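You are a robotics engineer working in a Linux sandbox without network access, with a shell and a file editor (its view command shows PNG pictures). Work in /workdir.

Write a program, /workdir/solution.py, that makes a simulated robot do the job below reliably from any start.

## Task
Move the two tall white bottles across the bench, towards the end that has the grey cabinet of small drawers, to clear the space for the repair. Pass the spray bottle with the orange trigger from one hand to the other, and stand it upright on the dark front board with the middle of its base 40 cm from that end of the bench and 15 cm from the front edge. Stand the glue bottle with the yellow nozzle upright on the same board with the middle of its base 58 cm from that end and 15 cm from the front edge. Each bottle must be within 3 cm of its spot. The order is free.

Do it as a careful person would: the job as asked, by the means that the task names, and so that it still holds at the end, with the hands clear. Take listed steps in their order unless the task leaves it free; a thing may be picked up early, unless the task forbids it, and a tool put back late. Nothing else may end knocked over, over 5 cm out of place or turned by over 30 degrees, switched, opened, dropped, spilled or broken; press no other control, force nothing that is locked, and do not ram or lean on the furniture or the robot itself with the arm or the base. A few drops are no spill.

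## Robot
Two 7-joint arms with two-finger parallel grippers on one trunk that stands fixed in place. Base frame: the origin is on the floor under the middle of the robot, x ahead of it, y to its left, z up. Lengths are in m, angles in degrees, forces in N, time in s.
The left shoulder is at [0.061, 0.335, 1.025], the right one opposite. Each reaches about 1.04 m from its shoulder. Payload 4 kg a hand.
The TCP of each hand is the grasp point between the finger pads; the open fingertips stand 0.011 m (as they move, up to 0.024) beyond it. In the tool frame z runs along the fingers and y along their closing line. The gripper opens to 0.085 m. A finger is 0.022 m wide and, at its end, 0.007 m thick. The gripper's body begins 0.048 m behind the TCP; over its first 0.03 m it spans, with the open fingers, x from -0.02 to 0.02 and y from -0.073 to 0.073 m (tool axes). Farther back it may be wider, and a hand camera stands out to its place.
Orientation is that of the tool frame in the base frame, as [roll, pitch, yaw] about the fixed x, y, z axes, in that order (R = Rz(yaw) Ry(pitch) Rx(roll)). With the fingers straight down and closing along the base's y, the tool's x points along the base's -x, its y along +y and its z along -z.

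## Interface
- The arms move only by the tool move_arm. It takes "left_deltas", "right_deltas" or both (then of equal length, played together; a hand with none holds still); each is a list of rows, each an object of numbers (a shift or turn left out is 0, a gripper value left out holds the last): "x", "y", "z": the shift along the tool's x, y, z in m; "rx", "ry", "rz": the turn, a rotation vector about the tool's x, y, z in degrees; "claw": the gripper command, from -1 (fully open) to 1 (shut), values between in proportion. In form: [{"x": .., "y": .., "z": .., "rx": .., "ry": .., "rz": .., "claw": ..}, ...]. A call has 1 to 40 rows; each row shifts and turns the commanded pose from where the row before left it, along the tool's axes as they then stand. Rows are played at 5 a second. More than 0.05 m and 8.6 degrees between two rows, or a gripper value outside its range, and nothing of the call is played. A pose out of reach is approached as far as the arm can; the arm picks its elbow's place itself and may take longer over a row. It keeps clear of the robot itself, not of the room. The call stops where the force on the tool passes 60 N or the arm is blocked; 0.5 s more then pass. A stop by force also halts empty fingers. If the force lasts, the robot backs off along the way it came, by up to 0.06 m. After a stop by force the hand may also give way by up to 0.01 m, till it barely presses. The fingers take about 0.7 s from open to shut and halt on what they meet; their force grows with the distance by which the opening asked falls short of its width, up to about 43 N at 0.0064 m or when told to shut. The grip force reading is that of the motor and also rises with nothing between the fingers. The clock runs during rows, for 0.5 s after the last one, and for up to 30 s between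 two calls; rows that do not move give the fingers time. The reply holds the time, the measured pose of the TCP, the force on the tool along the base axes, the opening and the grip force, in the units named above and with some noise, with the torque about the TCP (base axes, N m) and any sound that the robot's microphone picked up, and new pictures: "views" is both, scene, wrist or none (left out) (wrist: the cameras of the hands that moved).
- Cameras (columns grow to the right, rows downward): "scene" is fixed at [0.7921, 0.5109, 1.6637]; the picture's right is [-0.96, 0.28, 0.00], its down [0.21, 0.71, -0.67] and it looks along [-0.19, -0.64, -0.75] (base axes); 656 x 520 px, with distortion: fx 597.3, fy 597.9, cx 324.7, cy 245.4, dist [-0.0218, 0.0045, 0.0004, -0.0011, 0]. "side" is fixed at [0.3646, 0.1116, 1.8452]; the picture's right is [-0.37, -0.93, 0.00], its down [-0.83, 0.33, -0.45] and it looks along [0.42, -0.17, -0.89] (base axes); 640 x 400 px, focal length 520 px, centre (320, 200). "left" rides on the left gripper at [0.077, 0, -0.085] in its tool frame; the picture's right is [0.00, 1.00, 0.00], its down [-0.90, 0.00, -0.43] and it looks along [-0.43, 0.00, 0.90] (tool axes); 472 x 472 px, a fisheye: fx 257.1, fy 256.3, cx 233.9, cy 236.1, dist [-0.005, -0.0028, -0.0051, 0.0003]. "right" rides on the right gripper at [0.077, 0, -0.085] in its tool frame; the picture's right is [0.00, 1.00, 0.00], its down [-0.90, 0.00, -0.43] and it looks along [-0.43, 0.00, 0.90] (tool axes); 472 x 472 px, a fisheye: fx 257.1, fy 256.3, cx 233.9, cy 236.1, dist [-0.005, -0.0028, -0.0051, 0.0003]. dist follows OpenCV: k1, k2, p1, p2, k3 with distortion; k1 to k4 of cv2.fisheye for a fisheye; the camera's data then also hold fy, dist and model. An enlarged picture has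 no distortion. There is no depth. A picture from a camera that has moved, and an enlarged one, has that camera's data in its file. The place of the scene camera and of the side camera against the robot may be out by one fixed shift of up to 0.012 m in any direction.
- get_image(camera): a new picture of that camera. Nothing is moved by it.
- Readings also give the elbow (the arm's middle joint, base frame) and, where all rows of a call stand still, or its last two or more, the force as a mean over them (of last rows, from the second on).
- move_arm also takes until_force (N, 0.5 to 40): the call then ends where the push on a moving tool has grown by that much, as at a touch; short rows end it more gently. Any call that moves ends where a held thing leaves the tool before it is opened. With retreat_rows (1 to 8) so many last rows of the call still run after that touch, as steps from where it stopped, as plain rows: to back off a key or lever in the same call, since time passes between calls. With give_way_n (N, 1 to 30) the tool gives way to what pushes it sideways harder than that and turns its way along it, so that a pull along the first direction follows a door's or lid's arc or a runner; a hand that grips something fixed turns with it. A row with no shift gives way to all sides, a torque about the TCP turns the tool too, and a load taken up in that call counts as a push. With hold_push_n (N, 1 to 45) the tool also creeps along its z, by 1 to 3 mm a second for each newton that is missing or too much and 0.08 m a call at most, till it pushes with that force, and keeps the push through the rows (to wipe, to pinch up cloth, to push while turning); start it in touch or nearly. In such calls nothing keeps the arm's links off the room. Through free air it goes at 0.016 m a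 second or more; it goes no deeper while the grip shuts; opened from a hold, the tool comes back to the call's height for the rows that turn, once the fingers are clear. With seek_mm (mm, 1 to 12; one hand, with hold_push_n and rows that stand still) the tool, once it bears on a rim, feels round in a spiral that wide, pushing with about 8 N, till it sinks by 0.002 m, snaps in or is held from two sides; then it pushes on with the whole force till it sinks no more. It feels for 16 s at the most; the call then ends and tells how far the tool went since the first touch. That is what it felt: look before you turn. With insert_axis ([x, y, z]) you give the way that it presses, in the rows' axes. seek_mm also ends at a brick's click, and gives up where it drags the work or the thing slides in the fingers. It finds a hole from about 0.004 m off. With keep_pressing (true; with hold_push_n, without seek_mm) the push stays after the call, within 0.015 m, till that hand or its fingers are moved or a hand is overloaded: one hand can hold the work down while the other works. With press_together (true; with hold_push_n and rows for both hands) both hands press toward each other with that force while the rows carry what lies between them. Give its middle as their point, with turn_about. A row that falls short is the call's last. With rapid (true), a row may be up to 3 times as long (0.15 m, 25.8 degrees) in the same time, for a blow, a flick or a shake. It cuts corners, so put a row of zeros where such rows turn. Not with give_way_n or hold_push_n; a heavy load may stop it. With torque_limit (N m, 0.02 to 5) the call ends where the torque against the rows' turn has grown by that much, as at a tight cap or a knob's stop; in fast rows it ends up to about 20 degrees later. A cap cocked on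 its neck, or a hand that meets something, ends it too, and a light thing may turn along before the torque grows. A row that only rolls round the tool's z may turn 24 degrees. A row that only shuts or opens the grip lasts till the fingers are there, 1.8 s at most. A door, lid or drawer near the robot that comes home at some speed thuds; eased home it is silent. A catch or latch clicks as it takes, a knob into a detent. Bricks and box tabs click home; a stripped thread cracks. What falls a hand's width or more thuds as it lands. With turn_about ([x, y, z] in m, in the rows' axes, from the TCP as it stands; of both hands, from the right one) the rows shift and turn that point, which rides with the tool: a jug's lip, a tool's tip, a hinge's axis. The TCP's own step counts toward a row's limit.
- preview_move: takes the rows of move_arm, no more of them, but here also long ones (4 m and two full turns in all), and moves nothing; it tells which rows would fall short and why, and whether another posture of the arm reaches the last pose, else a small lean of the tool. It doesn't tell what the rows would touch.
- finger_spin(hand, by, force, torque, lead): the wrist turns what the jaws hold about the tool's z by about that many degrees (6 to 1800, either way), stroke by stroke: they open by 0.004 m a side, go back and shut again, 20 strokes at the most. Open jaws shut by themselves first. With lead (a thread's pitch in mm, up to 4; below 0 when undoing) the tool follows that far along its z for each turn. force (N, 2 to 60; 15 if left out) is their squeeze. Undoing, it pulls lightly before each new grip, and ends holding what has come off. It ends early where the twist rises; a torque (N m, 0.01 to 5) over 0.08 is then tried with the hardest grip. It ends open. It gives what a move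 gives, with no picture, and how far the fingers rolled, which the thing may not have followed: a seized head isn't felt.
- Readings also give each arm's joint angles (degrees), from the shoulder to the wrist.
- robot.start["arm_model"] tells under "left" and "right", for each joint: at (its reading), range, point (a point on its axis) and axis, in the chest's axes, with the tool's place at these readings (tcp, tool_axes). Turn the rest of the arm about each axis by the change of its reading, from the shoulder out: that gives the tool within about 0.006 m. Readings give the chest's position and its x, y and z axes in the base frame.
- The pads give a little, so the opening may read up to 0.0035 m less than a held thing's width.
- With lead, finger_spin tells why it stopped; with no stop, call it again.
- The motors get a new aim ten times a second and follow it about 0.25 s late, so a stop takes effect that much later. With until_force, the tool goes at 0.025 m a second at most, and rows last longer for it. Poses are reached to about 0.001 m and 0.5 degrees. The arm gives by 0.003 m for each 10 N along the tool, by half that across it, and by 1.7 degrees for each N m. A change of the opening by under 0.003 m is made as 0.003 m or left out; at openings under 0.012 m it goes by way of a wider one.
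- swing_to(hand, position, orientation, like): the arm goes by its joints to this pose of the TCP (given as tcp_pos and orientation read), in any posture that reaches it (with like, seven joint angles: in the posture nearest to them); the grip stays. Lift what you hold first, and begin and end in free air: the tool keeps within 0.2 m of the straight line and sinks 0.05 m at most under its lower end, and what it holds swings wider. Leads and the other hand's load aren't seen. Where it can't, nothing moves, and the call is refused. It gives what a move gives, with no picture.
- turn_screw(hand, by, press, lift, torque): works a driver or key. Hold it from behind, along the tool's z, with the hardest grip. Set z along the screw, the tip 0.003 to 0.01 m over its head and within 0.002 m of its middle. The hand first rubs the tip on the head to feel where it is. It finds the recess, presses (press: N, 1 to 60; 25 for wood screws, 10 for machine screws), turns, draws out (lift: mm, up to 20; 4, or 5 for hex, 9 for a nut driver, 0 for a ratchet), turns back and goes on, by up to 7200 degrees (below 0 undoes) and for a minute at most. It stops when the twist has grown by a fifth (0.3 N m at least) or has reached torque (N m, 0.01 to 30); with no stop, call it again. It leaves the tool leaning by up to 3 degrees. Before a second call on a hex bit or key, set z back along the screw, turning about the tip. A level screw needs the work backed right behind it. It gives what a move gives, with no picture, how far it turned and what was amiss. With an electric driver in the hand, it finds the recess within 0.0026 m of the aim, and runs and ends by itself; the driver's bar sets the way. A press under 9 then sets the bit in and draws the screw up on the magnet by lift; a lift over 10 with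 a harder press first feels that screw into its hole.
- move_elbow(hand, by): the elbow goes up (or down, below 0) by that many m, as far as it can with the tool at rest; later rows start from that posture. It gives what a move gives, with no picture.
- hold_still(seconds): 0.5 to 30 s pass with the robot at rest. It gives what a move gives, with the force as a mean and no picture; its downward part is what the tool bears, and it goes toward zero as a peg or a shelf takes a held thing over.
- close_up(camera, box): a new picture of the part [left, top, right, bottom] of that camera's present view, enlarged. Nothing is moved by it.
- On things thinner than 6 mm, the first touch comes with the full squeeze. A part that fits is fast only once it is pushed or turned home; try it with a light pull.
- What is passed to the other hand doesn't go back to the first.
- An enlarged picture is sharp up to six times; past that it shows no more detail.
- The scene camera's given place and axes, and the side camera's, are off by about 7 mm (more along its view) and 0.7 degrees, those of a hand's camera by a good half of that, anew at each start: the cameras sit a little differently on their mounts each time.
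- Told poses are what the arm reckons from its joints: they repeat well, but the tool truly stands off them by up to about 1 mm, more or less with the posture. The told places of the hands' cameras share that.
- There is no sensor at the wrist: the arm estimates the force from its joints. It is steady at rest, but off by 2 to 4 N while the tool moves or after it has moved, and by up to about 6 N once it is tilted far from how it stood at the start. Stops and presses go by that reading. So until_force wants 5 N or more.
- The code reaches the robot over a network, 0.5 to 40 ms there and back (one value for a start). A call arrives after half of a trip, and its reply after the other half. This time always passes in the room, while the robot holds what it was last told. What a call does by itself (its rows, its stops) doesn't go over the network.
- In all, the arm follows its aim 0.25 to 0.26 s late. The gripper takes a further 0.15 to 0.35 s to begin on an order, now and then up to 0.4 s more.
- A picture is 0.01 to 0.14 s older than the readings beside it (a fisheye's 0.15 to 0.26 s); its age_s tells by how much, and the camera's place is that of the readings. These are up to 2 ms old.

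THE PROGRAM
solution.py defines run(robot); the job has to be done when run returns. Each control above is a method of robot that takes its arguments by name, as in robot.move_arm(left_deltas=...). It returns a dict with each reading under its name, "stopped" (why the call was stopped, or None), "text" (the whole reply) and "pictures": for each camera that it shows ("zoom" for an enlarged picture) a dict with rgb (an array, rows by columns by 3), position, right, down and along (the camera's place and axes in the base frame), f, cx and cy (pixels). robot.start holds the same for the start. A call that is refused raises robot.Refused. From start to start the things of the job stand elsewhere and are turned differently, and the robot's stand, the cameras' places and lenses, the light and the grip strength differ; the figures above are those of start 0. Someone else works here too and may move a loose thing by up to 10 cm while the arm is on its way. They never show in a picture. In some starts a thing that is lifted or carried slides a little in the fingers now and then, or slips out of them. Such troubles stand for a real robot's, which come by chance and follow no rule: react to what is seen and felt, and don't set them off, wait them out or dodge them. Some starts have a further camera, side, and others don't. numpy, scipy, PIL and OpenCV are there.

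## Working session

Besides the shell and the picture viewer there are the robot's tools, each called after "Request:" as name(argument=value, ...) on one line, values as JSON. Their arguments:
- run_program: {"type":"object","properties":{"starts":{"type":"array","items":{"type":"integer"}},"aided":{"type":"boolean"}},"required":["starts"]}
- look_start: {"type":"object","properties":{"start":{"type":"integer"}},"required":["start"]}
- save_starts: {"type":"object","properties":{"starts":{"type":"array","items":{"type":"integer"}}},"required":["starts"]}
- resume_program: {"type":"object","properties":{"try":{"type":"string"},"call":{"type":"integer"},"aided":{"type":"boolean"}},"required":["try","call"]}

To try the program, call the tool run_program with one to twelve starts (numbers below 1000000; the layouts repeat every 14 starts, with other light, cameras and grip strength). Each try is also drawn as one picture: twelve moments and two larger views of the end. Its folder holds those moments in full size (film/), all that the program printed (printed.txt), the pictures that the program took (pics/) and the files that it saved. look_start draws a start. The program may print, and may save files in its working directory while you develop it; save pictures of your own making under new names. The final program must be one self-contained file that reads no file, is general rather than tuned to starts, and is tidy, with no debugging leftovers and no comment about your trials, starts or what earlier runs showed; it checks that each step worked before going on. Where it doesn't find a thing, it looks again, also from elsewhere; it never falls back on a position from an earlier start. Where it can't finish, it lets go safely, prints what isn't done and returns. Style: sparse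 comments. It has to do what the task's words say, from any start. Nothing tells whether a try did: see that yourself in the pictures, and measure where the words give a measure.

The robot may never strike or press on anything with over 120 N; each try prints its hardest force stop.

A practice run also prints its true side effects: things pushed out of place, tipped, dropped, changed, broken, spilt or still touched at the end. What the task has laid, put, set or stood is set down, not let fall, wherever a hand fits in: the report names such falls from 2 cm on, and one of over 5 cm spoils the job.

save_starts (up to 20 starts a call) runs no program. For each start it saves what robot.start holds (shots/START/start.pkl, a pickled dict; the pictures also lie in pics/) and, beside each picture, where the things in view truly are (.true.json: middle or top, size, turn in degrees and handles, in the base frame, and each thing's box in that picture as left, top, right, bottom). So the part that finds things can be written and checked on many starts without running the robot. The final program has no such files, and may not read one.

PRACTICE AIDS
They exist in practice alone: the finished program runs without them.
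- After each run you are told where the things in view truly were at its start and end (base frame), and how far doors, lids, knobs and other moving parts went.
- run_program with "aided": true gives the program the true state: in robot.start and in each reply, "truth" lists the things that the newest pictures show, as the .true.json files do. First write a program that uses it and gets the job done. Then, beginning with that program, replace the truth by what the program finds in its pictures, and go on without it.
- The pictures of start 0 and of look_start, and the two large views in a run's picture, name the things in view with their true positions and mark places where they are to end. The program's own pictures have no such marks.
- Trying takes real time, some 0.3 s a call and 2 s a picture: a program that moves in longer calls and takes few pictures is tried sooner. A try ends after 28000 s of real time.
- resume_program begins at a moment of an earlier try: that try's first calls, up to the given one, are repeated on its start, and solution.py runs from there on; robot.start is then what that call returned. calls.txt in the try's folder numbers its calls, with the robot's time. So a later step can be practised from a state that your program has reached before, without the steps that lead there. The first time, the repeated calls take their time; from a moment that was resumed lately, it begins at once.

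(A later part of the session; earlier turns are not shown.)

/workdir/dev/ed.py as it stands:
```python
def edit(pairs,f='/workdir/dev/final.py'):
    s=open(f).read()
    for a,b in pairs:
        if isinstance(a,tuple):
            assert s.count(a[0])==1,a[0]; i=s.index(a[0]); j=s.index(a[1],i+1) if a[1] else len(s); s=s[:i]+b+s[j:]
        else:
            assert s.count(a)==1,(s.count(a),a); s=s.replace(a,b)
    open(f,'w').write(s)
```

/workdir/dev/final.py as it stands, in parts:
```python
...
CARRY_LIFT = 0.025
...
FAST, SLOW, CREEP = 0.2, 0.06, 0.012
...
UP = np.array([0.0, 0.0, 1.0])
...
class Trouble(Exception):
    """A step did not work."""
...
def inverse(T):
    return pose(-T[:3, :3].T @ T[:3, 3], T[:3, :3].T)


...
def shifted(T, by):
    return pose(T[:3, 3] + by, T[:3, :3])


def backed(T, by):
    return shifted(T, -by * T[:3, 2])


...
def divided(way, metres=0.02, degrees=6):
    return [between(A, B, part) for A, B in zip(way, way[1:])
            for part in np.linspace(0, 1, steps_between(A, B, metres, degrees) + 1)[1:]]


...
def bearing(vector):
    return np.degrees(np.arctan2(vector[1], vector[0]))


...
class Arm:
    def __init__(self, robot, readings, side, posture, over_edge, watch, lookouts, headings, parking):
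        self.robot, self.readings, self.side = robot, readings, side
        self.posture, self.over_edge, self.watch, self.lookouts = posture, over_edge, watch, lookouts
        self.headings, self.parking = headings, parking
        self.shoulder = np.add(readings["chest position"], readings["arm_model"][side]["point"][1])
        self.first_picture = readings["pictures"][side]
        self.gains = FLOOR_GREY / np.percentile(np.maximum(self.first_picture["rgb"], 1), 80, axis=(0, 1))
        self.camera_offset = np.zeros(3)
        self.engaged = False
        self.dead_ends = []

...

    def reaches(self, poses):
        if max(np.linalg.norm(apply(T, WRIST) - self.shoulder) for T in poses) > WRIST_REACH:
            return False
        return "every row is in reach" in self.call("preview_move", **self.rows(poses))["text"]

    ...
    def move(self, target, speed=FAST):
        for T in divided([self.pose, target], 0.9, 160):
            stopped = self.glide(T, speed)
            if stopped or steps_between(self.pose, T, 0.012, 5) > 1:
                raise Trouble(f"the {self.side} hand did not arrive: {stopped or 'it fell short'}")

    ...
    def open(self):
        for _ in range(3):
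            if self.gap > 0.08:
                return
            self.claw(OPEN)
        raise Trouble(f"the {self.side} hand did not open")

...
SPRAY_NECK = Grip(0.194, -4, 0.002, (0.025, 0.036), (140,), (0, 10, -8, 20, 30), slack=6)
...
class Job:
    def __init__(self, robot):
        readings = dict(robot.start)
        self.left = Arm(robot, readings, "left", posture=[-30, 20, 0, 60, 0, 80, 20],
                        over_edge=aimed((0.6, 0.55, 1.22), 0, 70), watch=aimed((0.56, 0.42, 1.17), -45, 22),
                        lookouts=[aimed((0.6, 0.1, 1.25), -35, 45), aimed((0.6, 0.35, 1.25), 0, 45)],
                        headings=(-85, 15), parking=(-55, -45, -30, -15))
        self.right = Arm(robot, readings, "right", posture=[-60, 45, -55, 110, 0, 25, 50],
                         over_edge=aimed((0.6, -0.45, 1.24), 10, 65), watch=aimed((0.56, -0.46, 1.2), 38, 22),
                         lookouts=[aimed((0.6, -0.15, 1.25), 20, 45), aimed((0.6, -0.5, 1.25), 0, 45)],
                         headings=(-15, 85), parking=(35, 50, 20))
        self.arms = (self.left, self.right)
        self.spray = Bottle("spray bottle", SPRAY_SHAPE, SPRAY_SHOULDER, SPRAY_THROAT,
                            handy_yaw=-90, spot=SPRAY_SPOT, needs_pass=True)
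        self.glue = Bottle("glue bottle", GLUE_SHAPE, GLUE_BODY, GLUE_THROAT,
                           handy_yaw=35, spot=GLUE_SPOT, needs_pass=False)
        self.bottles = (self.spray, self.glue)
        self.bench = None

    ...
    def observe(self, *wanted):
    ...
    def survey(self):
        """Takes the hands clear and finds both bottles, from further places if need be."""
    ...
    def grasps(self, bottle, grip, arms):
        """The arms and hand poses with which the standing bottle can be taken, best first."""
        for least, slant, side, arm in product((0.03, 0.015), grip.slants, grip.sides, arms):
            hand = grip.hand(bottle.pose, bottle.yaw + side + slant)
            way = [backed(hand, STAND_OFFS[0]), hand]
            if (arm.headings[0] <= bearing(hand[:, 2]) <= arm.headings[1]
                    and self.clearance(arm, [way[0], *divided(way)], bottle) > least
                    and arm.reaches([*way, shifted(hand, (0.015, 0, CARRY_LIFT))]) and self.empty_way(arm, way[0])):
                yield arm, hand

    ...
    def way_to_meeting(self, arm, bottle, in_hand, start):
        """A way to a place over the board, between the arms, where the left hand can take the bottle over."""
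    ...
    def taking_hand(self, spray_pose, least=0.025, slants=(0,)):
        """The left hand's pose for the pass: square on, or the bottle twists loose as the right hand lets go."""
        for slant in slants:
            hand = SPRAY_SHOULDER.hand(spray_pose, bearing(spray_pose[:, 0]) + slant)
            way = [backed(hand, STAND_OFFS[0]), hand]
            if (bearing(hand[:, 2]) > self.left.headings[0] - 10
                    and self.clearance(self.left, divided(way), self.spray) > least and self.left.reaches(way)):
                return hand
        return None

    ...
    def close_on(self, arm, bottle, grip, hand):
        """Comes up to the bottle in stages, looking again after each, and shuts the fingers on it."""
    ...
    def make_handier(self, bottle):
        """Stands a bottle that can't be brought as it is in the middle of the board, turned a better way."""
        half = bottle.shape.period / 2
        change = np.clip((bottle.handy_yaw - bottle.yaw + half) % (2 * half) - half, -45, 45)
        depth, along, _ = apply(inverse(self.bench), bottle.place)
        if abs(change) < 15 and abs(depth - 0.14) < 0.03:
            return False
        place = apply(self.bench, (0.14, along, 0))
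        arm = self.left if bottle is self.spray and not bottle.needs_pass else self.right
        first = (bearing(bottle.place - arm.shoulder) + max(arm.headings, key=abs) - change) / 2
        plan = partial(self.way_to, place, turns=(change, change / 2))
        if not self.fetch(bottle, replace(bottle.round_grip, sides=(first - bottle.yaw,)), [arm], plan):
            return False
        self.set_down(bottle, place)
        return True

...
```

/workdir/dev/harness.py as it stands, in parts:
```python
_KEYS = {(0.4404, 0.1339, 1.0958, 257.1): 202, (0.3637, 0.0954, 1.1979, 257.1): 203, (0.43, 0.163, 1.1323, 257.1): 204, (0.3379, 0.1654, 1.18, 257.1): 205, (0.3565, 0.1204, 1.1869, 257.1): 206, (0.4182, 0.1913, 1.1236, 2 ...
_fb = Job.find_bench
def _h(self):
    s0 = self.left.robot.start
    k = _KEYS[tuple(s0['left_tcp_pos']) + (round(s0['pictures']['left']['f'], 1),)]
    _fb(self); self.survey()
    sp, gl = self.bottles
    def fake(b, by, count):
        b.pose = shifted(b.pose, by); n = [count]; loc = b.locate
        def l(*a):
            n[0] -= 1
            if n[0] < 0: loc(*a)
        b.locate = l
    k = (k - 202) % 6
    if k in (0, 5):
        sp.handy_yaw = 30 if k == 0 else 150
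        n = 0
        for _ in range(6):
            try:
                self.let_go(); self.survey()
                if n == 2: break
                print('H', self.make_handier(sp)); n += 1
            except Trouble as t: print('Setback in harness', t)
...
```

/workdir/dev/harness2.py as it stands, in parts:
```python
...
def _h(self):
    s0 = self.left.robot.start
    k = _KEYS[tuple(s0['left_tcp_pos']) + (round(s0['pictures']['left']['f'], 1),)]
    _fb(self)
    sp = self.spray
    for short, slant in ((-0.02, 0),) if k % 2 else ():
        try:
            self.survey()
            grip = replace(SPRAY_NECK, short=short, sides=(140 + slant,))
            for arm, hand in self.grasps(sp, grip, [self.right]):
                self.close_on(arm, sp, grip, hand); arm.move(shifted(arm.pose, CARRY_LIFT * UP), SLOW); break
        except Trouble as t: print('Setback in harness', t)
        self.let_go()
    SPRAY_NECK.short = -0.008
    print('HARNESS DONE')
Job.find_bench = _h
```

Request:
run_program(starts=[108,110,112,113,114,115,116,117,118,119,120,121])

```text
start 108: the program ran to its end; ended at 155 s after 157 calls; force stops 0; side effects: none; picture: runs/026_start108/film.png
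truly, at the start (base frame, m): spray bottle middle [0.853, -0.423, 0.985], turned -90.0 degrees; bench front board top [0.78, -0.39, 0.85], turned -90.0 degrees; glue bottle middle [0.865, -0.209, 0.937], turned -71.0 degrees
truly, at the end (base frame, m): spray bottle middle [0.792, 0.231, 0.985], turned -55.0 degrees; bench front board top [0.78, -0.39, 0.85], turned -90.0 degrees; glue bottle middle [0.79, 0.05, 0.937], turned -42.0 degrees; spray bottle trigger middle [0.771, 0.261, 1.075], turned to -0.0 degrees (shut 0.0, open 20.0)
truly, parts that move: spray bottle trigger turns from 0 (shut) to 20 (open) degrees: -0 at the start, -0 to -0 on the way, -0 at the end; left stick yoke turns from -28 (shut) to 28 (open) degrees: 0.4 at the start, 0.4 to 0.4 on the way, 0.4 at the end; left control stick turns from 0 (shut) to 28 (open) degrees: 0 at the start, 0 to 0 on the way, 0 at the end; right stick yoke turns from -28 (shut) to 28 (open) degrees: 0.4 at the start, 0.4 to 0.4 on the way, 0.4 at the end; right control stick turns from 0 (shut) to 28 (open) degrees: 0 at the start, 0 to 0 on the way, 0 at the end; yellow toggle switch turns from -14 (shut) to 14 (open) degrees: 14 at the start, 14 to 14 on the way, 14 at the end; aerial tip slides from 0 (shut) to 145 (open) mm: -0 at the start, -0 to -0 on the way, -0 at the end; red toggle switch turns from -14 (shut) to 14 (open) degrees: 14 at the start, 14 to 14 on the way, 14 at the end

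start 110: the program ran to its end; ended at 165 s after 154 calls; force stops 0; side effects: none; picture: runs/026_start110/film.png
truly, at the start (base frame, m): spray bottle middle [0.731, -0.253, 0.985], turned -90.0 degrees; bench front board top [0.73, -0.29, 0.85], turned -90.0 degrees; glue bottle middle [0.735, -0.116, 0.937], turned -105.0 degrees
truly, at the end (base frame, m): spray bottle middle [0.741, 0.327, 0.985], turned -55.0 degrees; bench front board top [0.73, -0.29, 0.85], turned -90.0 degrees; glue bottle middle [0.739, 0.146, 0.937], turned -146.0 degrees; spray bottle trigger middle [0.72, 0.357, 1.075], turned to -0.0 degrees (shut 0.0, open 20.0)
truly, parts that move: spray bottle trigger turns from 0 (shut) to 20 (open) degrees: -0 at the start, -0 to -0 on the way, -0 at the end; left stick yoke turns from -28 (shut) to 28 (open) degrees: 0.4 at the start, 0.4 to 0.4 on the way, 0.4 at the end; left control stick turns from 0 (shut) to 28 (open) degrees: 0 at the start, 0 to 0 on the way, 0 at the end; right stick yoke turns from -28 (shut) to 28 (open) degrees: 0.4 at the start, 0.4 to 0.4 on the way, 0.4 at the end; yellow toggle switch turns from -14 (shut) to 14 (open) degrees: 14 at the start, 14 to 14 on the way, 14 at the end; right control stick turns from 0 (shut) to 28 (open) degrees: 0 at the start, 0 to 0 on the way, 0 at the end; red toggle switch turns from -14 (shut) to 14 (open) degrees: 14 at the start, 14 to 14 on the way, 14 at the end

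start 112: the program ran to its end; ended at 150 s after 151 calls; force stops 0; side effects: none; picture: runs/026_start112/film.png
truly, at the start (base frame, m): spray bottle middle [0.831, -0.32, 0.985], turned -90.0 degrees; bench front board top [0.78, -0.39, 0.85], turned -90.0 degrees; glue bottle middle [0.792, -0.18, 0.937], turned 43.0 degrees
truly, at the end (base frame, m): spray bottle middle [0.79, 0.23, 0.985], turned -55.0 degrees; bench front board top [0.78, -0.39, 0.85], turned -90.0 degrees; glue bottle middle [0.787, 0.046, 0.937], turned 42.0 degrees; spray bottle trigger middle [0.769, 0.26, 1.075], turned to -0.0 degrees (shut 0.0, open 20.0)
truly, parts that move: spray bottle trigger turns from 0 (shut) to 20 (open) degrees: -0 at the start, -0 to -0 on the way, -0 at the end; left stick yoke turns from -28 (shut) to 28 (open) degrees: 0.4 at the start, 0.4 to 0.4 on the way, 0.4 at the end; right stick yoke turns from -28 (shut) to 28 (open) degrees: 0.4 at the start, 0.4 to 0.4 on the way, 0.4 at the end; right control stick turns from 0 (shut) to 28 (open) degrees: 0 at the start, 0 to 0 on the way, 0 at the end; left control stick turns from 0 (shut) to 28 (open) degrees: 0 at the start, 0 to 0 on the way, 0 at the end; yellow toggle switch turns from -14 (shut) to 14 (open) degrees: 14 at the start, 14 to 14 on the way, 14 at the end; aerial tip slides from 0 (shut) to 145 (open) mm: -0 at the start, -0 to -0 on the way, -0 at the end; red toggle switch turns from -14 (shut) to 14 (open) degrees: 14 at the start, 14 to 14 on the way, 14 at the end

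start 113: the program ran to its end; ended at 185 s after 182 calls; force stops 0; side effects: none; picture: runs/026_start113/film.png
truly, at the start (base frame, m): spray bottle middle [0.833, -0.225, 0.985], turned -90.0 degrees; bench front board top [0.78, -0.29, 0.85], turned -90.0 degrees; glue bottle middle [0.809, -0.065, 0.937], turned 50.0 degrees
truly, at the end (base frame, m): spray bottle middle [0.791, 0.324, 0.985], turned -55.0 degrees; bench front board top [0.78, -0.29, 0.85], turned -90.0 degrees; glue bottle middle [0.788, 0.146, 0.937], turned 34.0 degrees; spray bottle trigger middle [0.769, 0.354, 1.075], turned to -0.0 degrees (shut 0.0, open 20.0)
truly, parts that move: spray bottle trigger turns from 0 (shut) to 20 (open) degrees: -0 at the start, -0 to -0 on the way, -0 at the end; left stick yoke turns from -28 (shut) to 28 (open) degrees: 0.4 at the start, 0.4 to 0.4 on the way, 0.4 at the end; left control stick turns from 0 (shut) to 28 (open) degrees: 0 at the start, 0 to 0 on the way, 0 at the end; yellow toggle switch turns from -14 (shut) to 14 (open) degrees: 14 at the start, 14 to 14 on the way, 14 at the end; right stick yoke turns from -28 (shut) to 28 (open) degrees: 0.4 at the start, 0.4 to 0.4 on the way, 0.4 at the end; right control stick turns from 0 (shut) to 28 (open) degrees: 0 at the start, 0 to 0 on the way, 0 at the end; aerial tip slides from 0 (shut) to 145 (open) mm: -0 at the start, -0 to -0 on the way, -0 at the end; red toggle switch turns from -14 (shut) to 14 (open) degrees: 14 at the start, 14 to 14 on the way, 14 at the end
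Setback: the glue bottle has slid in the right hand.

start 114: the program ran to its end; ended at 150 s after 151 calls; force stops 0; side effects: none; picture: runs/026_start114/film.png
truly, at the start (base frame, m): spray bottle middle [0.853, -0.275, 0.985], turned -90.0 degrees; bench front board top [0.78, -0.34, 0.85], turned -90.0 degrees; glue bottle middle [0.88, -0.159, 0.937], turned 121.0 degrees
truly, at the end (base frame, m): spray bottle middle [0.795, 0.271, 0.985], turned -55.0 degrees; bench front board top [0.78, -0.34, 0.85], turned -90.0 degrees; glue bottle middle [0.788, 0.096, 0.937], turned 139.0 degrees; spray bottle trigger middle [0.774, 0.302, 1.075], turned to -0.0 degrees (shut 0.0, open 20.0)
truly, parts that move: spray bottle trigger turns from 0 (shut) to 20 (open) degrees: -0 at the start, -0 to -0 on the way, -0 at the end; left stick yoke turns from -28 (shut) to 28 (open) degrees: 0.4 at the start, 0.4 to 0.4 on the way, 0.4 at the end; right stick yoke turns from -28 (shut) to 28 (open) degrees: 0.4 at the start, 0.4 to 0.4 on the way, 0.4 at the end; right control stick turns from 0 (shut) to 28 (open) degrees: 0 at the start, 0 to 0 on the way, 0 at the end; left control stick turns from 0 (shut) to 28 (open) degrees: 0 at the start, 0 to 0 on the way, 0 at the end; yellow toggle switch turns from -14 (shut) to 14 (open) degrees: 14 at the start, 14 to 14 on the way, 14 at the end; aerial tip slides from 0 (shut) to 145 (open) mm: -0 at the start, -0 to -0 on the way, -0 at the end; lamp knob turns from 0 (shut) to 90 (open) degrees: 90 at the start, 90 to 90 on the way, 90 at the end

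start 115: the program ran to its end; ended at 146 s after 148 calls; force stops 0; side effects: none; picture: runs/026_start115/film.png
truly, at the start (base frame, m): spray bottle middle [0.726, -0.195, 0.985], turned -90.0 degrees; bench front board top [0.73, -0.34, 0.85], turned -90.0 degrees; glue bottle middle [0.76, -0.086, 0.937], turned 148.0 degrees; spray bottle trigger middle [0.726, -0.159, 1.075], turned to -0.0 degrees (shut 0.0, open 20.0)
truly, at the end (base frame, m): spray bottle middle [0.741, 0.282, 0.985], turned -55.0 degrees; bench front board top [0.73, -0.34, 0.85], turned -90.0 degrees; glue bottle middle [0.739, 0.1, 0.937], turned 146.0 degrees; spray bottle trigger middle [0.72, 0.312, 1.075], turned to -0.0 degrees (shut 0.0, open 20.0)
truly, parts that move: spray bottle trigger turns from 0 (shut) to 20 (open) degrees: -0 at the start, -0 to -0 on the way, -0 at the end; left stick yoke turns from -28 (shut) to 28 (open) degrees: 0.4 at the start, 0.4 to 0.4 on the way, 0.4 at the end; left control stick turns from 0 (shut) to 28 (open) degrees: 0 at the start, 0 to 0 on the way, 0 at the end; right stick yoke turns from -28 (shut) to 28 (open) degrees: 0.4 at the start, 0.4 to 0.4 on the way, 0.4 at the end; right control stick turns from 0 (shut) to 28 (open) degrees: 0 at the start, 0 to 0 on the way, 0 at the end; yellow toggle switch turns from -14 (shut) to 14 (open) degrees: 14 at the start, 14 to 14 on the way, 14 at the end; aerial tip slides from 0 (shut) to 145 (open) mm: -0 at the start, -0 to -0 on the way, -0 at the end

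start 116: the program ran to its end; ended at 199 s after 193 calls; force stops 0; side effects: none; picture: runs/026_start116/film.png
truly, at the start (base frame, m): spray bottle middle [0.733, -0.34, 0.985], turned -90.0 degrees; bench front board top [0.73, -0.34, 0.85], turned -90.0 degrees; glue bottle middle [0.696, -0.097, 0.937], turned -137.0 degrees
truly, at the end (base frame, m): spray bottle middle [0.743, 0.279, 0.985], turned -55.0 degrees; bench front board top [0.73, -0.34, 0.85], turned -90.0 degrees; glue bottle middle [0.742, 0.093, 0.937], turned -145.0 degrees; spray bottle trigger middle [0.722, 0.309, 1.075], turned to -0.0 degrees (shut 0.0, open 20.0)
truly, parts that move: spray bottle trigger turns from 0 (shut) to 20 (open) degrees: -0 at the start, -0 to -0 on the way, -0 at the end; left stick yoke turns from -28 (shut) to 28 (open) degrees: 0.4 at the start, 0.4 to 0.4 on the way, 0.4 at the end; left control stick turns from 0 (shut) to 28 (open) degrees: 0 at the start, 0 to 0 on the way, 0 at the end; right stick yoke turns from -28 (shut) to 28 (open) degrees: 0.4 at the start, 0.4 to 0.4 on the way, 0.4 at the end; right control stick turns from 0 (shut) to 28 (open) degrees: 0 at the start, 0 to 0 on the way, 0 at the end; yellow toggle switch turns from -14 (shut) to 14 (open) degrees: 14 at the start, 14 to 14 on the way, 14 at the end
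Setback: the glue bottle has slid in the right hand.

start 117: the program ran to its end; ended at 153 s after 151 calls; force stops 0; side effects: none; picture: runs/026_start117/film.png
truly, at the start (base frame, m): spray bottle middle [0.722, -0.357, 0.985], turned -90.0 degrees; bench front board top [0.73, -0.34, 0.85], turned -90.0 degrees; glue bottle middle [0.721, -0.123, 0.937], turned -122.0 degrees
truly, at the end (base frame, m): spray bottle middle [0.737, 0.29, 0.985], turned -54.0 degrees; bench front board top [0.73, -0.34, 0.85], turned -90.0 degrees; glue bottle middle [0.736, 0.102, 0.937], turned -143.0 degrees; spray bottle trigger middle [0.716, 0.32, 1.075], turned to -0.0 degrees (shut 0.0, open 20.0)
truly, parts that move: spray bottle trigger turns from 0 (shut) to 20 (open) degrees: -0 at the start, -0 to -0 on the way, -0 at the end; left stick yoke turns from -28 (shut) to 28 (open) degrees: 0.4 at the start, 0.4 to 0.4 on the way, 0.4 at the end; right stick yoke turns from -28 (shut) to 28 (open) degrees: 0.4 at the start, 0.4 to 0.4 on the way, 0.4 at the end; left control stick turns from 0 (shut) to 28 (open) degrees: 0 at the start, 0 to 0 on the way, 0 at the end; yellow toggle switch turns from -14 (shut) to 14 (open) degrees: 14 at the start, 14 to 14 on the way, 14 at the end; right control stick turns from 0 (shut) to 28 (open) degrees: 0 at the start, 0 to 0 on the way, 0 at the end; aerial tip slides from 0 (shut) to 145 (open) mm: -0 at the start, -0 to -0 on the way, -0 at the end; red toggle switch turns from -14 (shut) to 14 (open) degrees: 14 at the start, 14 to 14 on the way, 14 at the end

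start 118: the program ran to its end; ended at 155 s after 152 calls; force stops 0; side effects: none; picture: runs/026_start118/film.png
truly, at the start (base frame, m): spray bottle middle [0.712, -0.397, 0.985], turned -90.0 degrees; bench front board top [0.68, -0.34, 0.85], turned -90.0 degrees; glue bottle middle [0.708, -0.124, 0.937], turned 50.0 degrees
truly, at the end (base frame, m): spray bottle middle [0.692, 0.283, 0.985], turned -55.0 degrees; bench front board top [0.68, -0.34, 0.85], turned -90.0 degrees; glue bottle middle [0.687, 0.1, 0.937], turned 35.0 degrees; spray bottle trigger middle [0.671, 0.314, 1.075], turned to -0.0 degrees (shut 0.0, open 20.0); pliers middle [0.882, 0.352, 0.858], turned 10.0 degrees
truly, parts that move: spray bottle trigger turns from 0 (shut) to 20 (open) degrees: -0 at the start, -0 to -0 on the way, -0 at the end; left stick yoke turns from -28 (shut) to 28 (open) degrees: 0.4 at the start, 0.4 to 0.4 on the way, 0.4 at the end; right stick yoke turns from -28 (shut) to 28 (open) degrees: 0.4 at the start, 0.4 to 0.4 on the way, 0.4 at the end; left control stick turns from 0 (shut) to 28 (open) degrees: 0 at the start, 0 to 0 on the way, 0 at the end; yellow toggle switch turns from -14 (shut) to 14 (open) degrees: 14 at the start, 14 to 14 on the way, 14 at the end; right control stick turns from 0 (shut) to 28 (open) degrees: 0 at the start, 0 to 0 on the way, 0 at the end; aerial tip slides from 0 (shut) to 145 (open) mm: -0 at the start, -0 to -0 on the way, -0 at the end; red toggle switch turns from -14 (shut) to 14 (open) degrees: 14 at the start, 14 to 14 on the way, 14 at the end

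start 119: the program ran to its end; ended at 154 s after 154 calls; force stops 0; side effects: none; picture: runs/026_start119/film.png
truly, at the start (base frame, m): spray bottle middle [0.786, -0.454, 0.985], turned -90.0 degrees; bench front board top [0.73, -0.39, 0.85], turned -90.0 degrees; glue bottle middle [0.765, -0.175, 0.937], turned -86.0 degrees
truly, at the end (base frame, m): spray bottle middle [0.74, 0.237, 0.985], turned -54.0 degrees; bench front board top [0.73, -0.39, 0.85], turned -90.0 degrees; glue bottle middle [0.738, 0.052, 0.938], turned -136.0 degrees; spray bottle trigger middle [0.719, 0.267, 1.075], turned to -0.0 degrees (shut 0.0, open 20.0)
truly, parts that move: spray bottle trigger turns from 0 (shut) to 20 (open) degrees: -0 at the start, -0 to -0 on the way, -0 at the end; left stick yoke turns from -28 (shut) to 28 (open) degrees: 0.4 at the start, 0.4 to 0.4 on the way, 0.4 at the end; right stick yoke turns from -28 (shut) to 28 (open) degrees: 0.4 at the start, 0.4 to 0.4 on the way, 0.4 at the end; right control stick turns from 0 (shut) to 28 (open) degrees: 0 at the start, 0 to 0 on the way, 0 at the end; left control stick turns from 0 (shut) to 28 (open) degrees: 0 at the start, 0 to 0 on the way, 0 at the end; yellow toggle switch turns from -14 (shut) to 14 (open) degrees: 14 at the start, 14 to 14 on the way, 14 at the end

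start 120: the program ran to its end; ended at 158 s after 158 calls; force stops 0; side effects: none; picture: runs/026_start120/film.png
truly, at the start (base frame, m): spray bottle middle [0.808, -0.399, 0.985], turned -90.0 degrees; bench front board top [0.73, -0.34, 0.85], turned -90.0 degrees; glue bottle middle [0.782, -0.127, 0.937], turned 88.0 degrees
truly, at the end (base frame, m): spray bottle middle [0.744, 0.284, 0.985], turned -55.0 degrees; bench front board top [0.73, -0.34, 0.85], turned -90.0 degrees; glue bottle middle [0.743, 0.101, 0.937], turned 126.0 degrees; spray bottle trigger middle [0.723, 0.314, 1.075], turned to -0.0 degrees (shut 0.0, open 20.0)
truly, parts that move: spray bottle trigger turns from 0 (shut) to 20 (open) degrees: -0 at the start, -0 to -0 on the way, -0 at the end; left stick yoke turns from -28 (shut) to 28 (open) degrees: 0.4 at the start, 0.4 to 0.4 on the way, 0.4 at the end; left control stick turns from 0 (shut) to 28 (open) degrees: 0 at the start, 0 to 0 on the way, 0 at the end; aerial tip slides from 0 (shut) to 145 (open) mm: -0 at the start, -0 to -0 on the way, -0 at the end; right stick yoke turns from -28 (shut) to 28 (open) degrees: 0.4 at the start, 0.4 to 0.4 on the way, 0.4 at the end; right control stick turns from 0 (shut) to 28 (open) degrees: 0 at the start, 0 to 0 on the way, 0 at the end; yellow toggle switch turns from -14 (shut) to 14 (open) degrees: 14 at the start, 14 to 14 on the way, 14 at the end; lamp knob turns from 0 (shut) to 90 (open) degrees: 90 at the start, 90 to 90 on the way, 90 at the end

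start 121: the program ran to its end; ended at 152 s after 152 calls; force stops 0; side effects: none; picture: runs/026_start121/film.png
truly, at the start (base frame, m): spray bottle middle [0.755, -0.29, 0.985], turned -90.0 degrees; bench front board top [0.73, -0.29, 0.85], turned -90.0 degrees; glue bottle middle [0.745, -0.095, 0.937], turned -113.0 degrees
truly, at the end (base frame, m): spray bottle middle [0.744, 0.325, 0.985], turned -55.0 degrees; bench front board top [0.73, -0.29, 0.85], turned -90.0 degrees; glue bottle middle [0.74, 0.144, 0.937], turned -146.0 degrees; spray bottle trigger middle [0.723, 0.355, 1.075], turned to -0.0 degrees (shut 0.0, open 20.0)
truly, parts that move: spray bottle trigger turns from 0 (shut) to 20 (open) degrees: -0 at the start, -0 to -0 on the way, -0 at the end; left control stick turns from 0 (shut) to 28 (open) degrees: 0 at the start, 0 to 0 on the way, 0 at the end; right stick yoke turns from -28 (shut) to 28 (open) degrees: 0.4 at the start, 0.4 to 0.4 on the way, 0.4 at the end; right control stick turns from 0 (shut) to 28 (open) degrees: 0 at the start, 0 to 0 on the way, 0 at the end; left stick yoke turns from -28 (shut) to 28 (open) degrees: 0.4 at the start, 0.4 to 0.4 on the way, 0.4 at the end; yellow toggle switch turns from -14 (shut) to 14 (open) degrees: 14 at the start, 14 to 14 on the way, 14 at the end; red toggle switch turns from -14 (shut) to 14 (open) degrees: 14 at the start, 14 to 14 on the way, 14 at the end
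```

```bash
cd /workdir/dev && python3 - <<'E'
from ed import edit
edit([("    SPRAY_NECK.short = -0.008\n    print('HARNESS DONE')\n","    raise Trouble('harness done')\n"),
("((-0.02, 0),) if k % 2 else ()","((0.002, 0), (-0.02, 0), (-0.023, 22))")],'/workdir/dev/harness2.py')
E
cd /workdir; cat dev/final.py dev/wrap.py dev/harness2.py > solution.py; python3 -m py_compile solution.py && echo ok; grep "OBS.* glue" runs/026_start119/log.txt | tail -4 | cut -c1-130
```

```text
ok
      OBS74 glue seen right [0.83] [0.742 0.053 0.874] yaw 42 tilt 1.4 rel [0.001 0.    0.005] 0.5s
      OBS76 glue seen right [0.85] [0.742 0.054 0.85 ] yaw 42 tilt 1.7 rel [0.001 0.    0.005] 0.4s
      OBS78 glue seen - [0.85] [0.74  0.053 0.85 ] yaw 40 tilt 0.0 0.4s
      OBS80 glue seen - [0.84] [0.74  0.053 0.85 ] yaw 40 tilt 0.0 0.4s
```

Request:
run_program(starts=[209,211,213], aided=true)

```text
start 209: the program ran to its end; ended at 112 s after 101 calls; force stops 0; side effects: none; picture: runs/027_start209/film.png
truly, at the start (base frame, m): spray bottle middle [0.713, -0.306, 0.985], turned -90.0 degrees; bench front board top [0.68, -0.29, 0.85], turned -90.0 degrees; glue bottle middle [0.679, -0.039, 0.937], turned -26.0 degrees
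truly, at the end (base frame, m): spray bottle middle [0.714, -0.301, 0.985], turned -150.0 degrees; bench front board top [0.68, -0.29, 0.85], turned -90.0 degrees; glue bottle middle [0.679, -0.039, 0.937], turned -26.0 degrees; spray bottle trigger middle [0.746, -0.283, 1.075], turned to -0.0 degrees (shut 0.0, open 20.0); corroded battery plug middle [0.907, -0.2, 0.887], turned 63.0 degrees; old battery lead middle [0.925, -0.224, 0.89]; left stick yoke middle [0.954, -0.341, 0.894], turned to 0.4 degrees (shut -28.0, open 28.0); old board plug middle [0.939, -0.23, 0.887], turned -110.0 degrees; radio transmitter middle [0.988, -0.291, 0.904], turned -110.0 degrees; left control stick middle [0.962, -0.344, 0.863], turned to 0.0 degrees (shut 0.0, open 28.0); toothbrush middle [0.96, -0.45, 0.858], turned -177.0 degrees; corroded charge port middle [0.952, -0.189, 0.887], turned -110.0 degrees; right stick yoke middle [0.992, -0.236, 0.894], turned to 0.4 degrees (shut -28.0, open 28.0); pliers middle [0.882, 0.402, 0.858], turned 10.0 degrees; amber screwdriver middle [0.957, -0.499, 0.863], turned -172.0 degrees; right control stick middle [1.001, -0.239, 0.863], turned to 0.0 degrees (shut 0.0, open 28.0)
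truly, parts that move: spray bottle trigger turns from 0 (shut) to 20 (open) degrees: -0 at the start, -0 to -0 on the way, -0 at the end; left stick yoke turns from -28 (shut) to 28 (open) degrees: 0.4 at the start, 0.4 to 0.4 on the way, 0.4 at the end; left control stick turns from 0 (shut) to 28 (open) degrees: 0 at the start, 0 to 0 on the way, 0 at the end; right stick yoke turns from -28 (shut) to 28 (open) degrees: 0.4 at the start, 0.4 to 0.4 on the way, 0.4 at the end; right control stick turns from 0 (shut) to 28 (open) degrees: 0 at the start, 0 to 0 on the way, 0 at the end; yellow toggle switch turns from -14 (shut) to 14 (open) degrees: 14 at the start, 14 to 14 on the way, 14 at the end; aerial tip slides from 0 (shut) to 145 (open) mm: -0 at the start, -0 to -0 on the way, -0 at the end
Stopping: harness done. | Not done: the spray bottle is not seen standing on its spot and has not been passed from hand to hand. | Not done: the glue bottle is not seen standing on its spot.

start 211: the program ran to its end; ended at 108 s after 101 calls; force stops 0; side effects: none; picture: runs/027_start211/film.png
truly, at the start (base frame, m): spray bottle middle [0.833, -0.225, 0.985], turned -90.0 degrees; bench front board top [0.78, -0.29, 0.85], turned -90.0 degrees; glue bottle middle [0.809, -0.065, 0.937], turned 50.0 degrees; spray bottle trigger middle [0.833, -0.188, 1.075], turned to -0.0 degrees (shut 0.0, open 20.0)
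truly, at the end (base frame, m): spray bottle middle [0.843, -0.229, 0.985], turned -140.0 degrees; bench front board top [0.78, -0.29, 0.85], turned -90.0 degrees; glue bottle middle [0.809, -0.065, 0.937], turned 50.0 degrees; spray bottle trigger middle [0.871, -0.205, 1.075], turned to -0.0 degrees (shut 0.0, open 20.0); corroded battery plug middle [1.007, -0.2, 0.887], turned 63.0 degrees; old battery lead middle [1.025, -0.224, 0.89]; old board plug middle [1.039, -0.23, 0.887], turned -110.0 degrees; radio transmitter middle [1.088, -0.291, 0.904], turned -110.0 degrees; corroded charge port middle [1.052, -0.189, 0.887], turned -110.0 degrees; toothbrush middle [1.06, -0.451, 0.858], turned -177.0 degrees; amber screwdriver middle [1.057, -0.499, 0.863], turned -172.0 degrees
truly, parts that move: spray bottle trigger turns from 0 (shut) to 20 (open) degrees: -0 at the start, -0 to -0 on the way, -0 at the end; left stick yoke turns from -28 (shut) to 28 (open) degrees: 0.4 at the start, 0.4 to 0.4 on the way, 0.4 at the end; left control stick turns from 0 (shut) to 28 (open) degrees: 0 at the start, 0 to 0 on the way, 0 at the end; yellow toggle switch turns from -14 (shut) to 14 (open) degrees: 14 at the start, 14 to 14 on the way, 14 at the end; right stick yoke turns from -28 (shut) to 28 (open) degrees: 0.4 at the start, 0.4 to 0.4 on the way, 0.4 at the end; right control stick turns from 0 (shut) to 28 (open) degrees: 0 at the start, 0 to 0 on the way, 0 at the end; aerial tip slides from 0 (shut) to 145 (open) mm: -0 at the start, -0 to -0 on the way, -0 at the end; lamp knob turns from 0 (shut) to 90 (open) degrees: 90 at the start, 90 to 90 on the way, 90 at the end
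Stopping: harness done. | Not done: the spray bottle is not seen standing on its spot and has not been passed from hand to hand. | Not done: the glue bottle is not seen standing on its spot.

start 213: the program ran to its end; ended at 109 s after 102 calls; force stops 0; side effects: none; picture: runs/027_start213/film.png
truly, at the start (base frame, m): spray bottle middle [0.726, -0.195, 0.985], turned -90.0 degrees; bench front board top [0.73, -0.34, 0.85], turned -90.0 degrees; glue bottle middle [0.76, -0.086, 0.937], turned 148.0 degrees; spray bottle trigger middle [0.726, -0.159, 1.075], turned to -0.0 degrees (shut 0.0, open 20.0)
truly, at the end (base frame, m): spray bottle middle [0.738, -0.195, 0.985], turned -139.0 degrees; glue bottle middle [0.76, -0.086, 0.937], turned 148.0 degrees; spray bottle trigger middle [0.766, -0.17, 1.075], turned to -0.0 degrees (shut 0.0, open 20.0); corroded battery plug middle [0.957, -0.25, 0.887], turned 63.0 degrees; corroded charge port middle [1.002, -0.239, 0.887], turned -110.0 degrees; radio transmitter middle [1.038, -0.341, 0.904], turned -110.0 degrees; left stick yoke middle [1.004, -0.39, 0.894], turned to 0.4 degrees (shut -28.0, open 28.0); left control stick middle [1.012, -0.393, 0.863], turned to 0.0 degrees (shut 0.0, open 28.0); right stick yoke middle [1.042, -0.286, 0.894], turned to 0.4 degrees (shut -28.0, open 28.0); transmitter back cover middle [0.928, 0.011, 0.862], turned 94.0 degrees; right control stick middle [1.051, -0.289, 0.863], turned to 0.0 degrees (shut 0.0, open 28.0)
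truly, parts that move: spray bottle trigger turns from 0 (shut) to 20 (open) degrees: -0 at the start, -0 to -0 on the way, -0 at the end; left stick yoke turns from -28 (shut) to 28 (open) degrees: 0.4 at the start, 0.4 to 0.4 on the way, 0.4 at the end; left control stick turns from 0 (shut) to 28 (open) degrees: 0 at the start, 0 to 0 on the way, 0 at the end; right stick yoke turns from -28 (shut) to 28 (open) degrees: 0.4 at the start, 0.4 to 0.4 on the way, 0.4 at the end; right control stick turns from 0 (shut) to 28 (open) degrees: 0 at the start, 0 to 0 on the way, 0 at the end; yellow toggle switch turns from -14 (shut) to 14 (open) degrees: 14 at the start, 14 to 14 on the way, 14 at the end; aerial tip slides from 0 (shut) to 145 (open) mm: -0 at the start, -0 to -0 on the way, -0 at the end; lamp knob turns from 0 (shut) to 90 (open) degrees: 90 at the start, 90 to 90 on the way, 90 at the end
Stopping: harness done. | Not done: the spray bottle is not seen standing on its spot and has not been passed from hand to hand. | Not done: the glue bottle is not seen standing on its spot.
```

```bash
cd /workdir; cp dev/final.py solution.py; for d in runs/027*; do echo == $d; grep "OBS.* spra" $d/log.txt | sed 's/  */ /g' | awk '{ if (prev ~ / right / && $0 !~ / right /) {print prev; print $0}; prev=$0 }' | cut -c1-150; done
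```

```text
== runs/027_start209
 OBS14 spra seen right [0.81] [ 0.713 -0.31 0.85 ] yaw -90 tilt 0.5 rel [-0. 0. 0.001] ERR [ 0. -3. -1.] 0 ttilt 0 foot 0.85 0.6s
 OBS16 spra seen - [0.8] [ 0.713 -0.309 0.85 ] yaw -90 tilt 0.0 ERR [-0. -3. -0.] 0 ttilt 0 foot 0.85 0.4s
 OBS28 spra seen right [0.68] [ 0.714 -0.309 0.851] yaw -136 tilt 0.5 rel [-0. 0.002 -0.023] ERR [ 0. -4. -1.] 0 ttilt 2 foot 0.849 0.6s
 OBS30 spra seen - [0.73] [ 0.71 -0.305 0.85 ] yaw -136 tilt 0.0 ERR [-2. -3. -0.] 0 ttilt 0 foot 0.85 0.4s
 OBS42 spra seen right [0.6, 0.6] [ 0.711 -0.303 0.85 ] yaw -150 tilt 0.5 rel [ 0.001 0. -0.02 ] ERR [-2. -2. -1.] -0 ttilt 0 foot 0.85 2.3s
 OBS44 spra seen - [0.78] [ 0.712 -0.303 0.85 ] yaw -150 tilt 0.0 ERR [-2. -2. -0.] -0 ttilt 0 foot 0.85 0.4s
== runs/027_start211
 OBS14 spra seen right [0.8] [ 0.835 -0.225 0.851] yaw -90 tilt 0.7 rel [ 0.001 -0. 0. ] ERR [ 1. -1. 0.] 0 ttilt 0 foot 0.85 0.7s
 OBS16 spra seen - [0.82] [ 0.833 -0.226 0.85 ] yaw -89 tilt 0.0 ERR [ 0. -1. -0.] 1 ttilt 0 foot 0.85 0.4s
 OBS28 spra seen right [0.75] [ 0.845 -0.231 0.851] yaw -130 tilt 2.8 rel [ 0.002 0.002 -0.019] ERR [ 2. -3. 0.] -3 ttilt 2 foot 0.85 0.6s
 OBS30 spra seen - [0.82] [ 0.839 -0.229 0.85 ] yaw -127 tilt 0.0 ERR [-0. -1. -0.] -0 ttilt 0 foot 0.85 0.4s
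 OBS42 spra seen right [0.66] [ 0.841 -0.225 0.85 ] yaw -139 tilt 1.3 rel [ 0.002 0. -0.022] ERR [-2. 1. -0.] 1 ttilt 0 foot 0.85 0.6s
 OBS44 spra seen - [0.81] [ 0.842 -0.229 0.85 ] yaw -141 tilt 0.0 ERR [-1. -0. -0.] -1 ttilt 0 foot 0.85 0.4s
== runs/027_start213
 OBS14 spra seen right [0.83] [ 0.729 -0.194 0.85 ] yaw -90 tilt 0.8 rel [-0.001 0.001 0.003] ERR [ 1. -1. -1.] 0 ttilt 0 foot 0.85 0.7s
 OBS16 spra seen - [0.8] [ 0.728 -0.199 0.85 ] yaw -90 tilt 0.0 ERR [ 1. -4. -0.] -0 ttilt 0 foot 0.85 0.4s
 OBS28 spra seen right [0.73] [ 0.731 -0.188 0.85 ] yaw -121 tilt 1.2 rel [ 0. -0. -0.012] ERR [-1. 1. -1.] 1 ttilt 1 foot 0.85 0.6s
 OBS30 spra seen - [0.8] [ 0.733 -0.196 0.85 ] yaw -124 tilt 0.0 ERR [-1. -3. -0.] -2 ttilt 0 foot 0.85 0.4s
 OBS42 spra seen right [0.7] [ 0.74 -0.197 0.85 ] yaw -140 tilt 0.7 rel [ 0.001 0.002 -0.019] ERR [ 1. -3. -1.] -1 ttilt 0 foot 0.85 0.6s
 OBS44 spra seen - [0.82] [ 0.737 -0.197 0.85 ] yaw -139 tilt 0.0 ERR [-1. -2. -0.] -0 ttilt 0 foot 0.85 0.4s
```

```bash
cd /workdir/dev && cp final.py final_v5.py && python3 - <<'E'
from ed import edit
edit([
("watch, lookouts, headings, parking):","watch, lookouts, parking):"),
("        self.headings, self.parking = headings, parking\n","        self.parking = parking\n"),
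("""["point"][1])
""","""["point"][1])
        self.inward = -np.sign(self.shoulder[1])
"""),
("""    def reaches(self, poses):
""","""    def suits(self, hand, most=85):
        \"\"\"Whether this heading keeps the arm off the back of the bench, and a level wrist from rolling over.\"\"\"
        least = self.inward * bearing(hand[:3, 3] - self.shoulder) + 20 if hand[2, 2] > -0.1 else -15
        return least <= self.inward * bearing(hand[:, 2]) <= most

    def reaches(self, poses):
"""),
("headings=(-85, 15), parking","parking"),
("headings=(-15, 85), parking","parking"),
("""            if (arm.headings[0] <= bearing(hand[:, 2]) <= arm.headings[1]
                    and self.clearance""","""            if (arm.suits(hand) and self.clearance"""),
("bearing(hand[:, 2]) > self.left.headings[0] - 10\n","self.left.suits(hand, most=95)\n"),
("max(arm.headings, key=abs)","90 * arm.inward"),
])
s=open('harness.py').read()
keys=s[:s.index('\n')+1]
open('harness3.py','w').write(keys+'''
_fb = Job.find_bench
def _h(self):
    s0 = self.left.robot.start
    k = _KEYS[tuple(s0['left_tcp_pos']) + (round(s0['pictures']['left']['f'], 1),)]
    _fb(self)
    sp = self.spray
    try:
        self.survey()
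        for arm, hand in self.grasps(sp, SPRAY_NECK, [self.right]):
            way = self.way_to_meeting(arm, sp, inverse(hand) @ sp.pose, shifted(hand, CARRY_LIFT * UP))
            if way: break
        grip = replace(SPRAY_NECK, short=-0.02)
        self.close_on(arm, sp, grip, backed(hand, -0.022)); arm.move(shifted(arm.pose, CARRY_LIFT * UP), SLOW)
        legs = divided(way, 0.06, 20)
        for T in legs[:[1, len(legs) // 2, len(legs)][k % 3]]:
            arm.move(T, SLOW); self.observe()
    except Trouble as t: print('Setback in harness', t)
    print('HARNESS DONE')
Job.find_bench = _h
''')
E
grep -n headings final.py; cd /workdir; cat dev/final.py dev/wrap.py dev/harness3.py > solution.py; python3 -m py_compile solution.py && echo ok
```

```text
541:    sides: tuple  # headings of the hand against the bottle's x
ok
```

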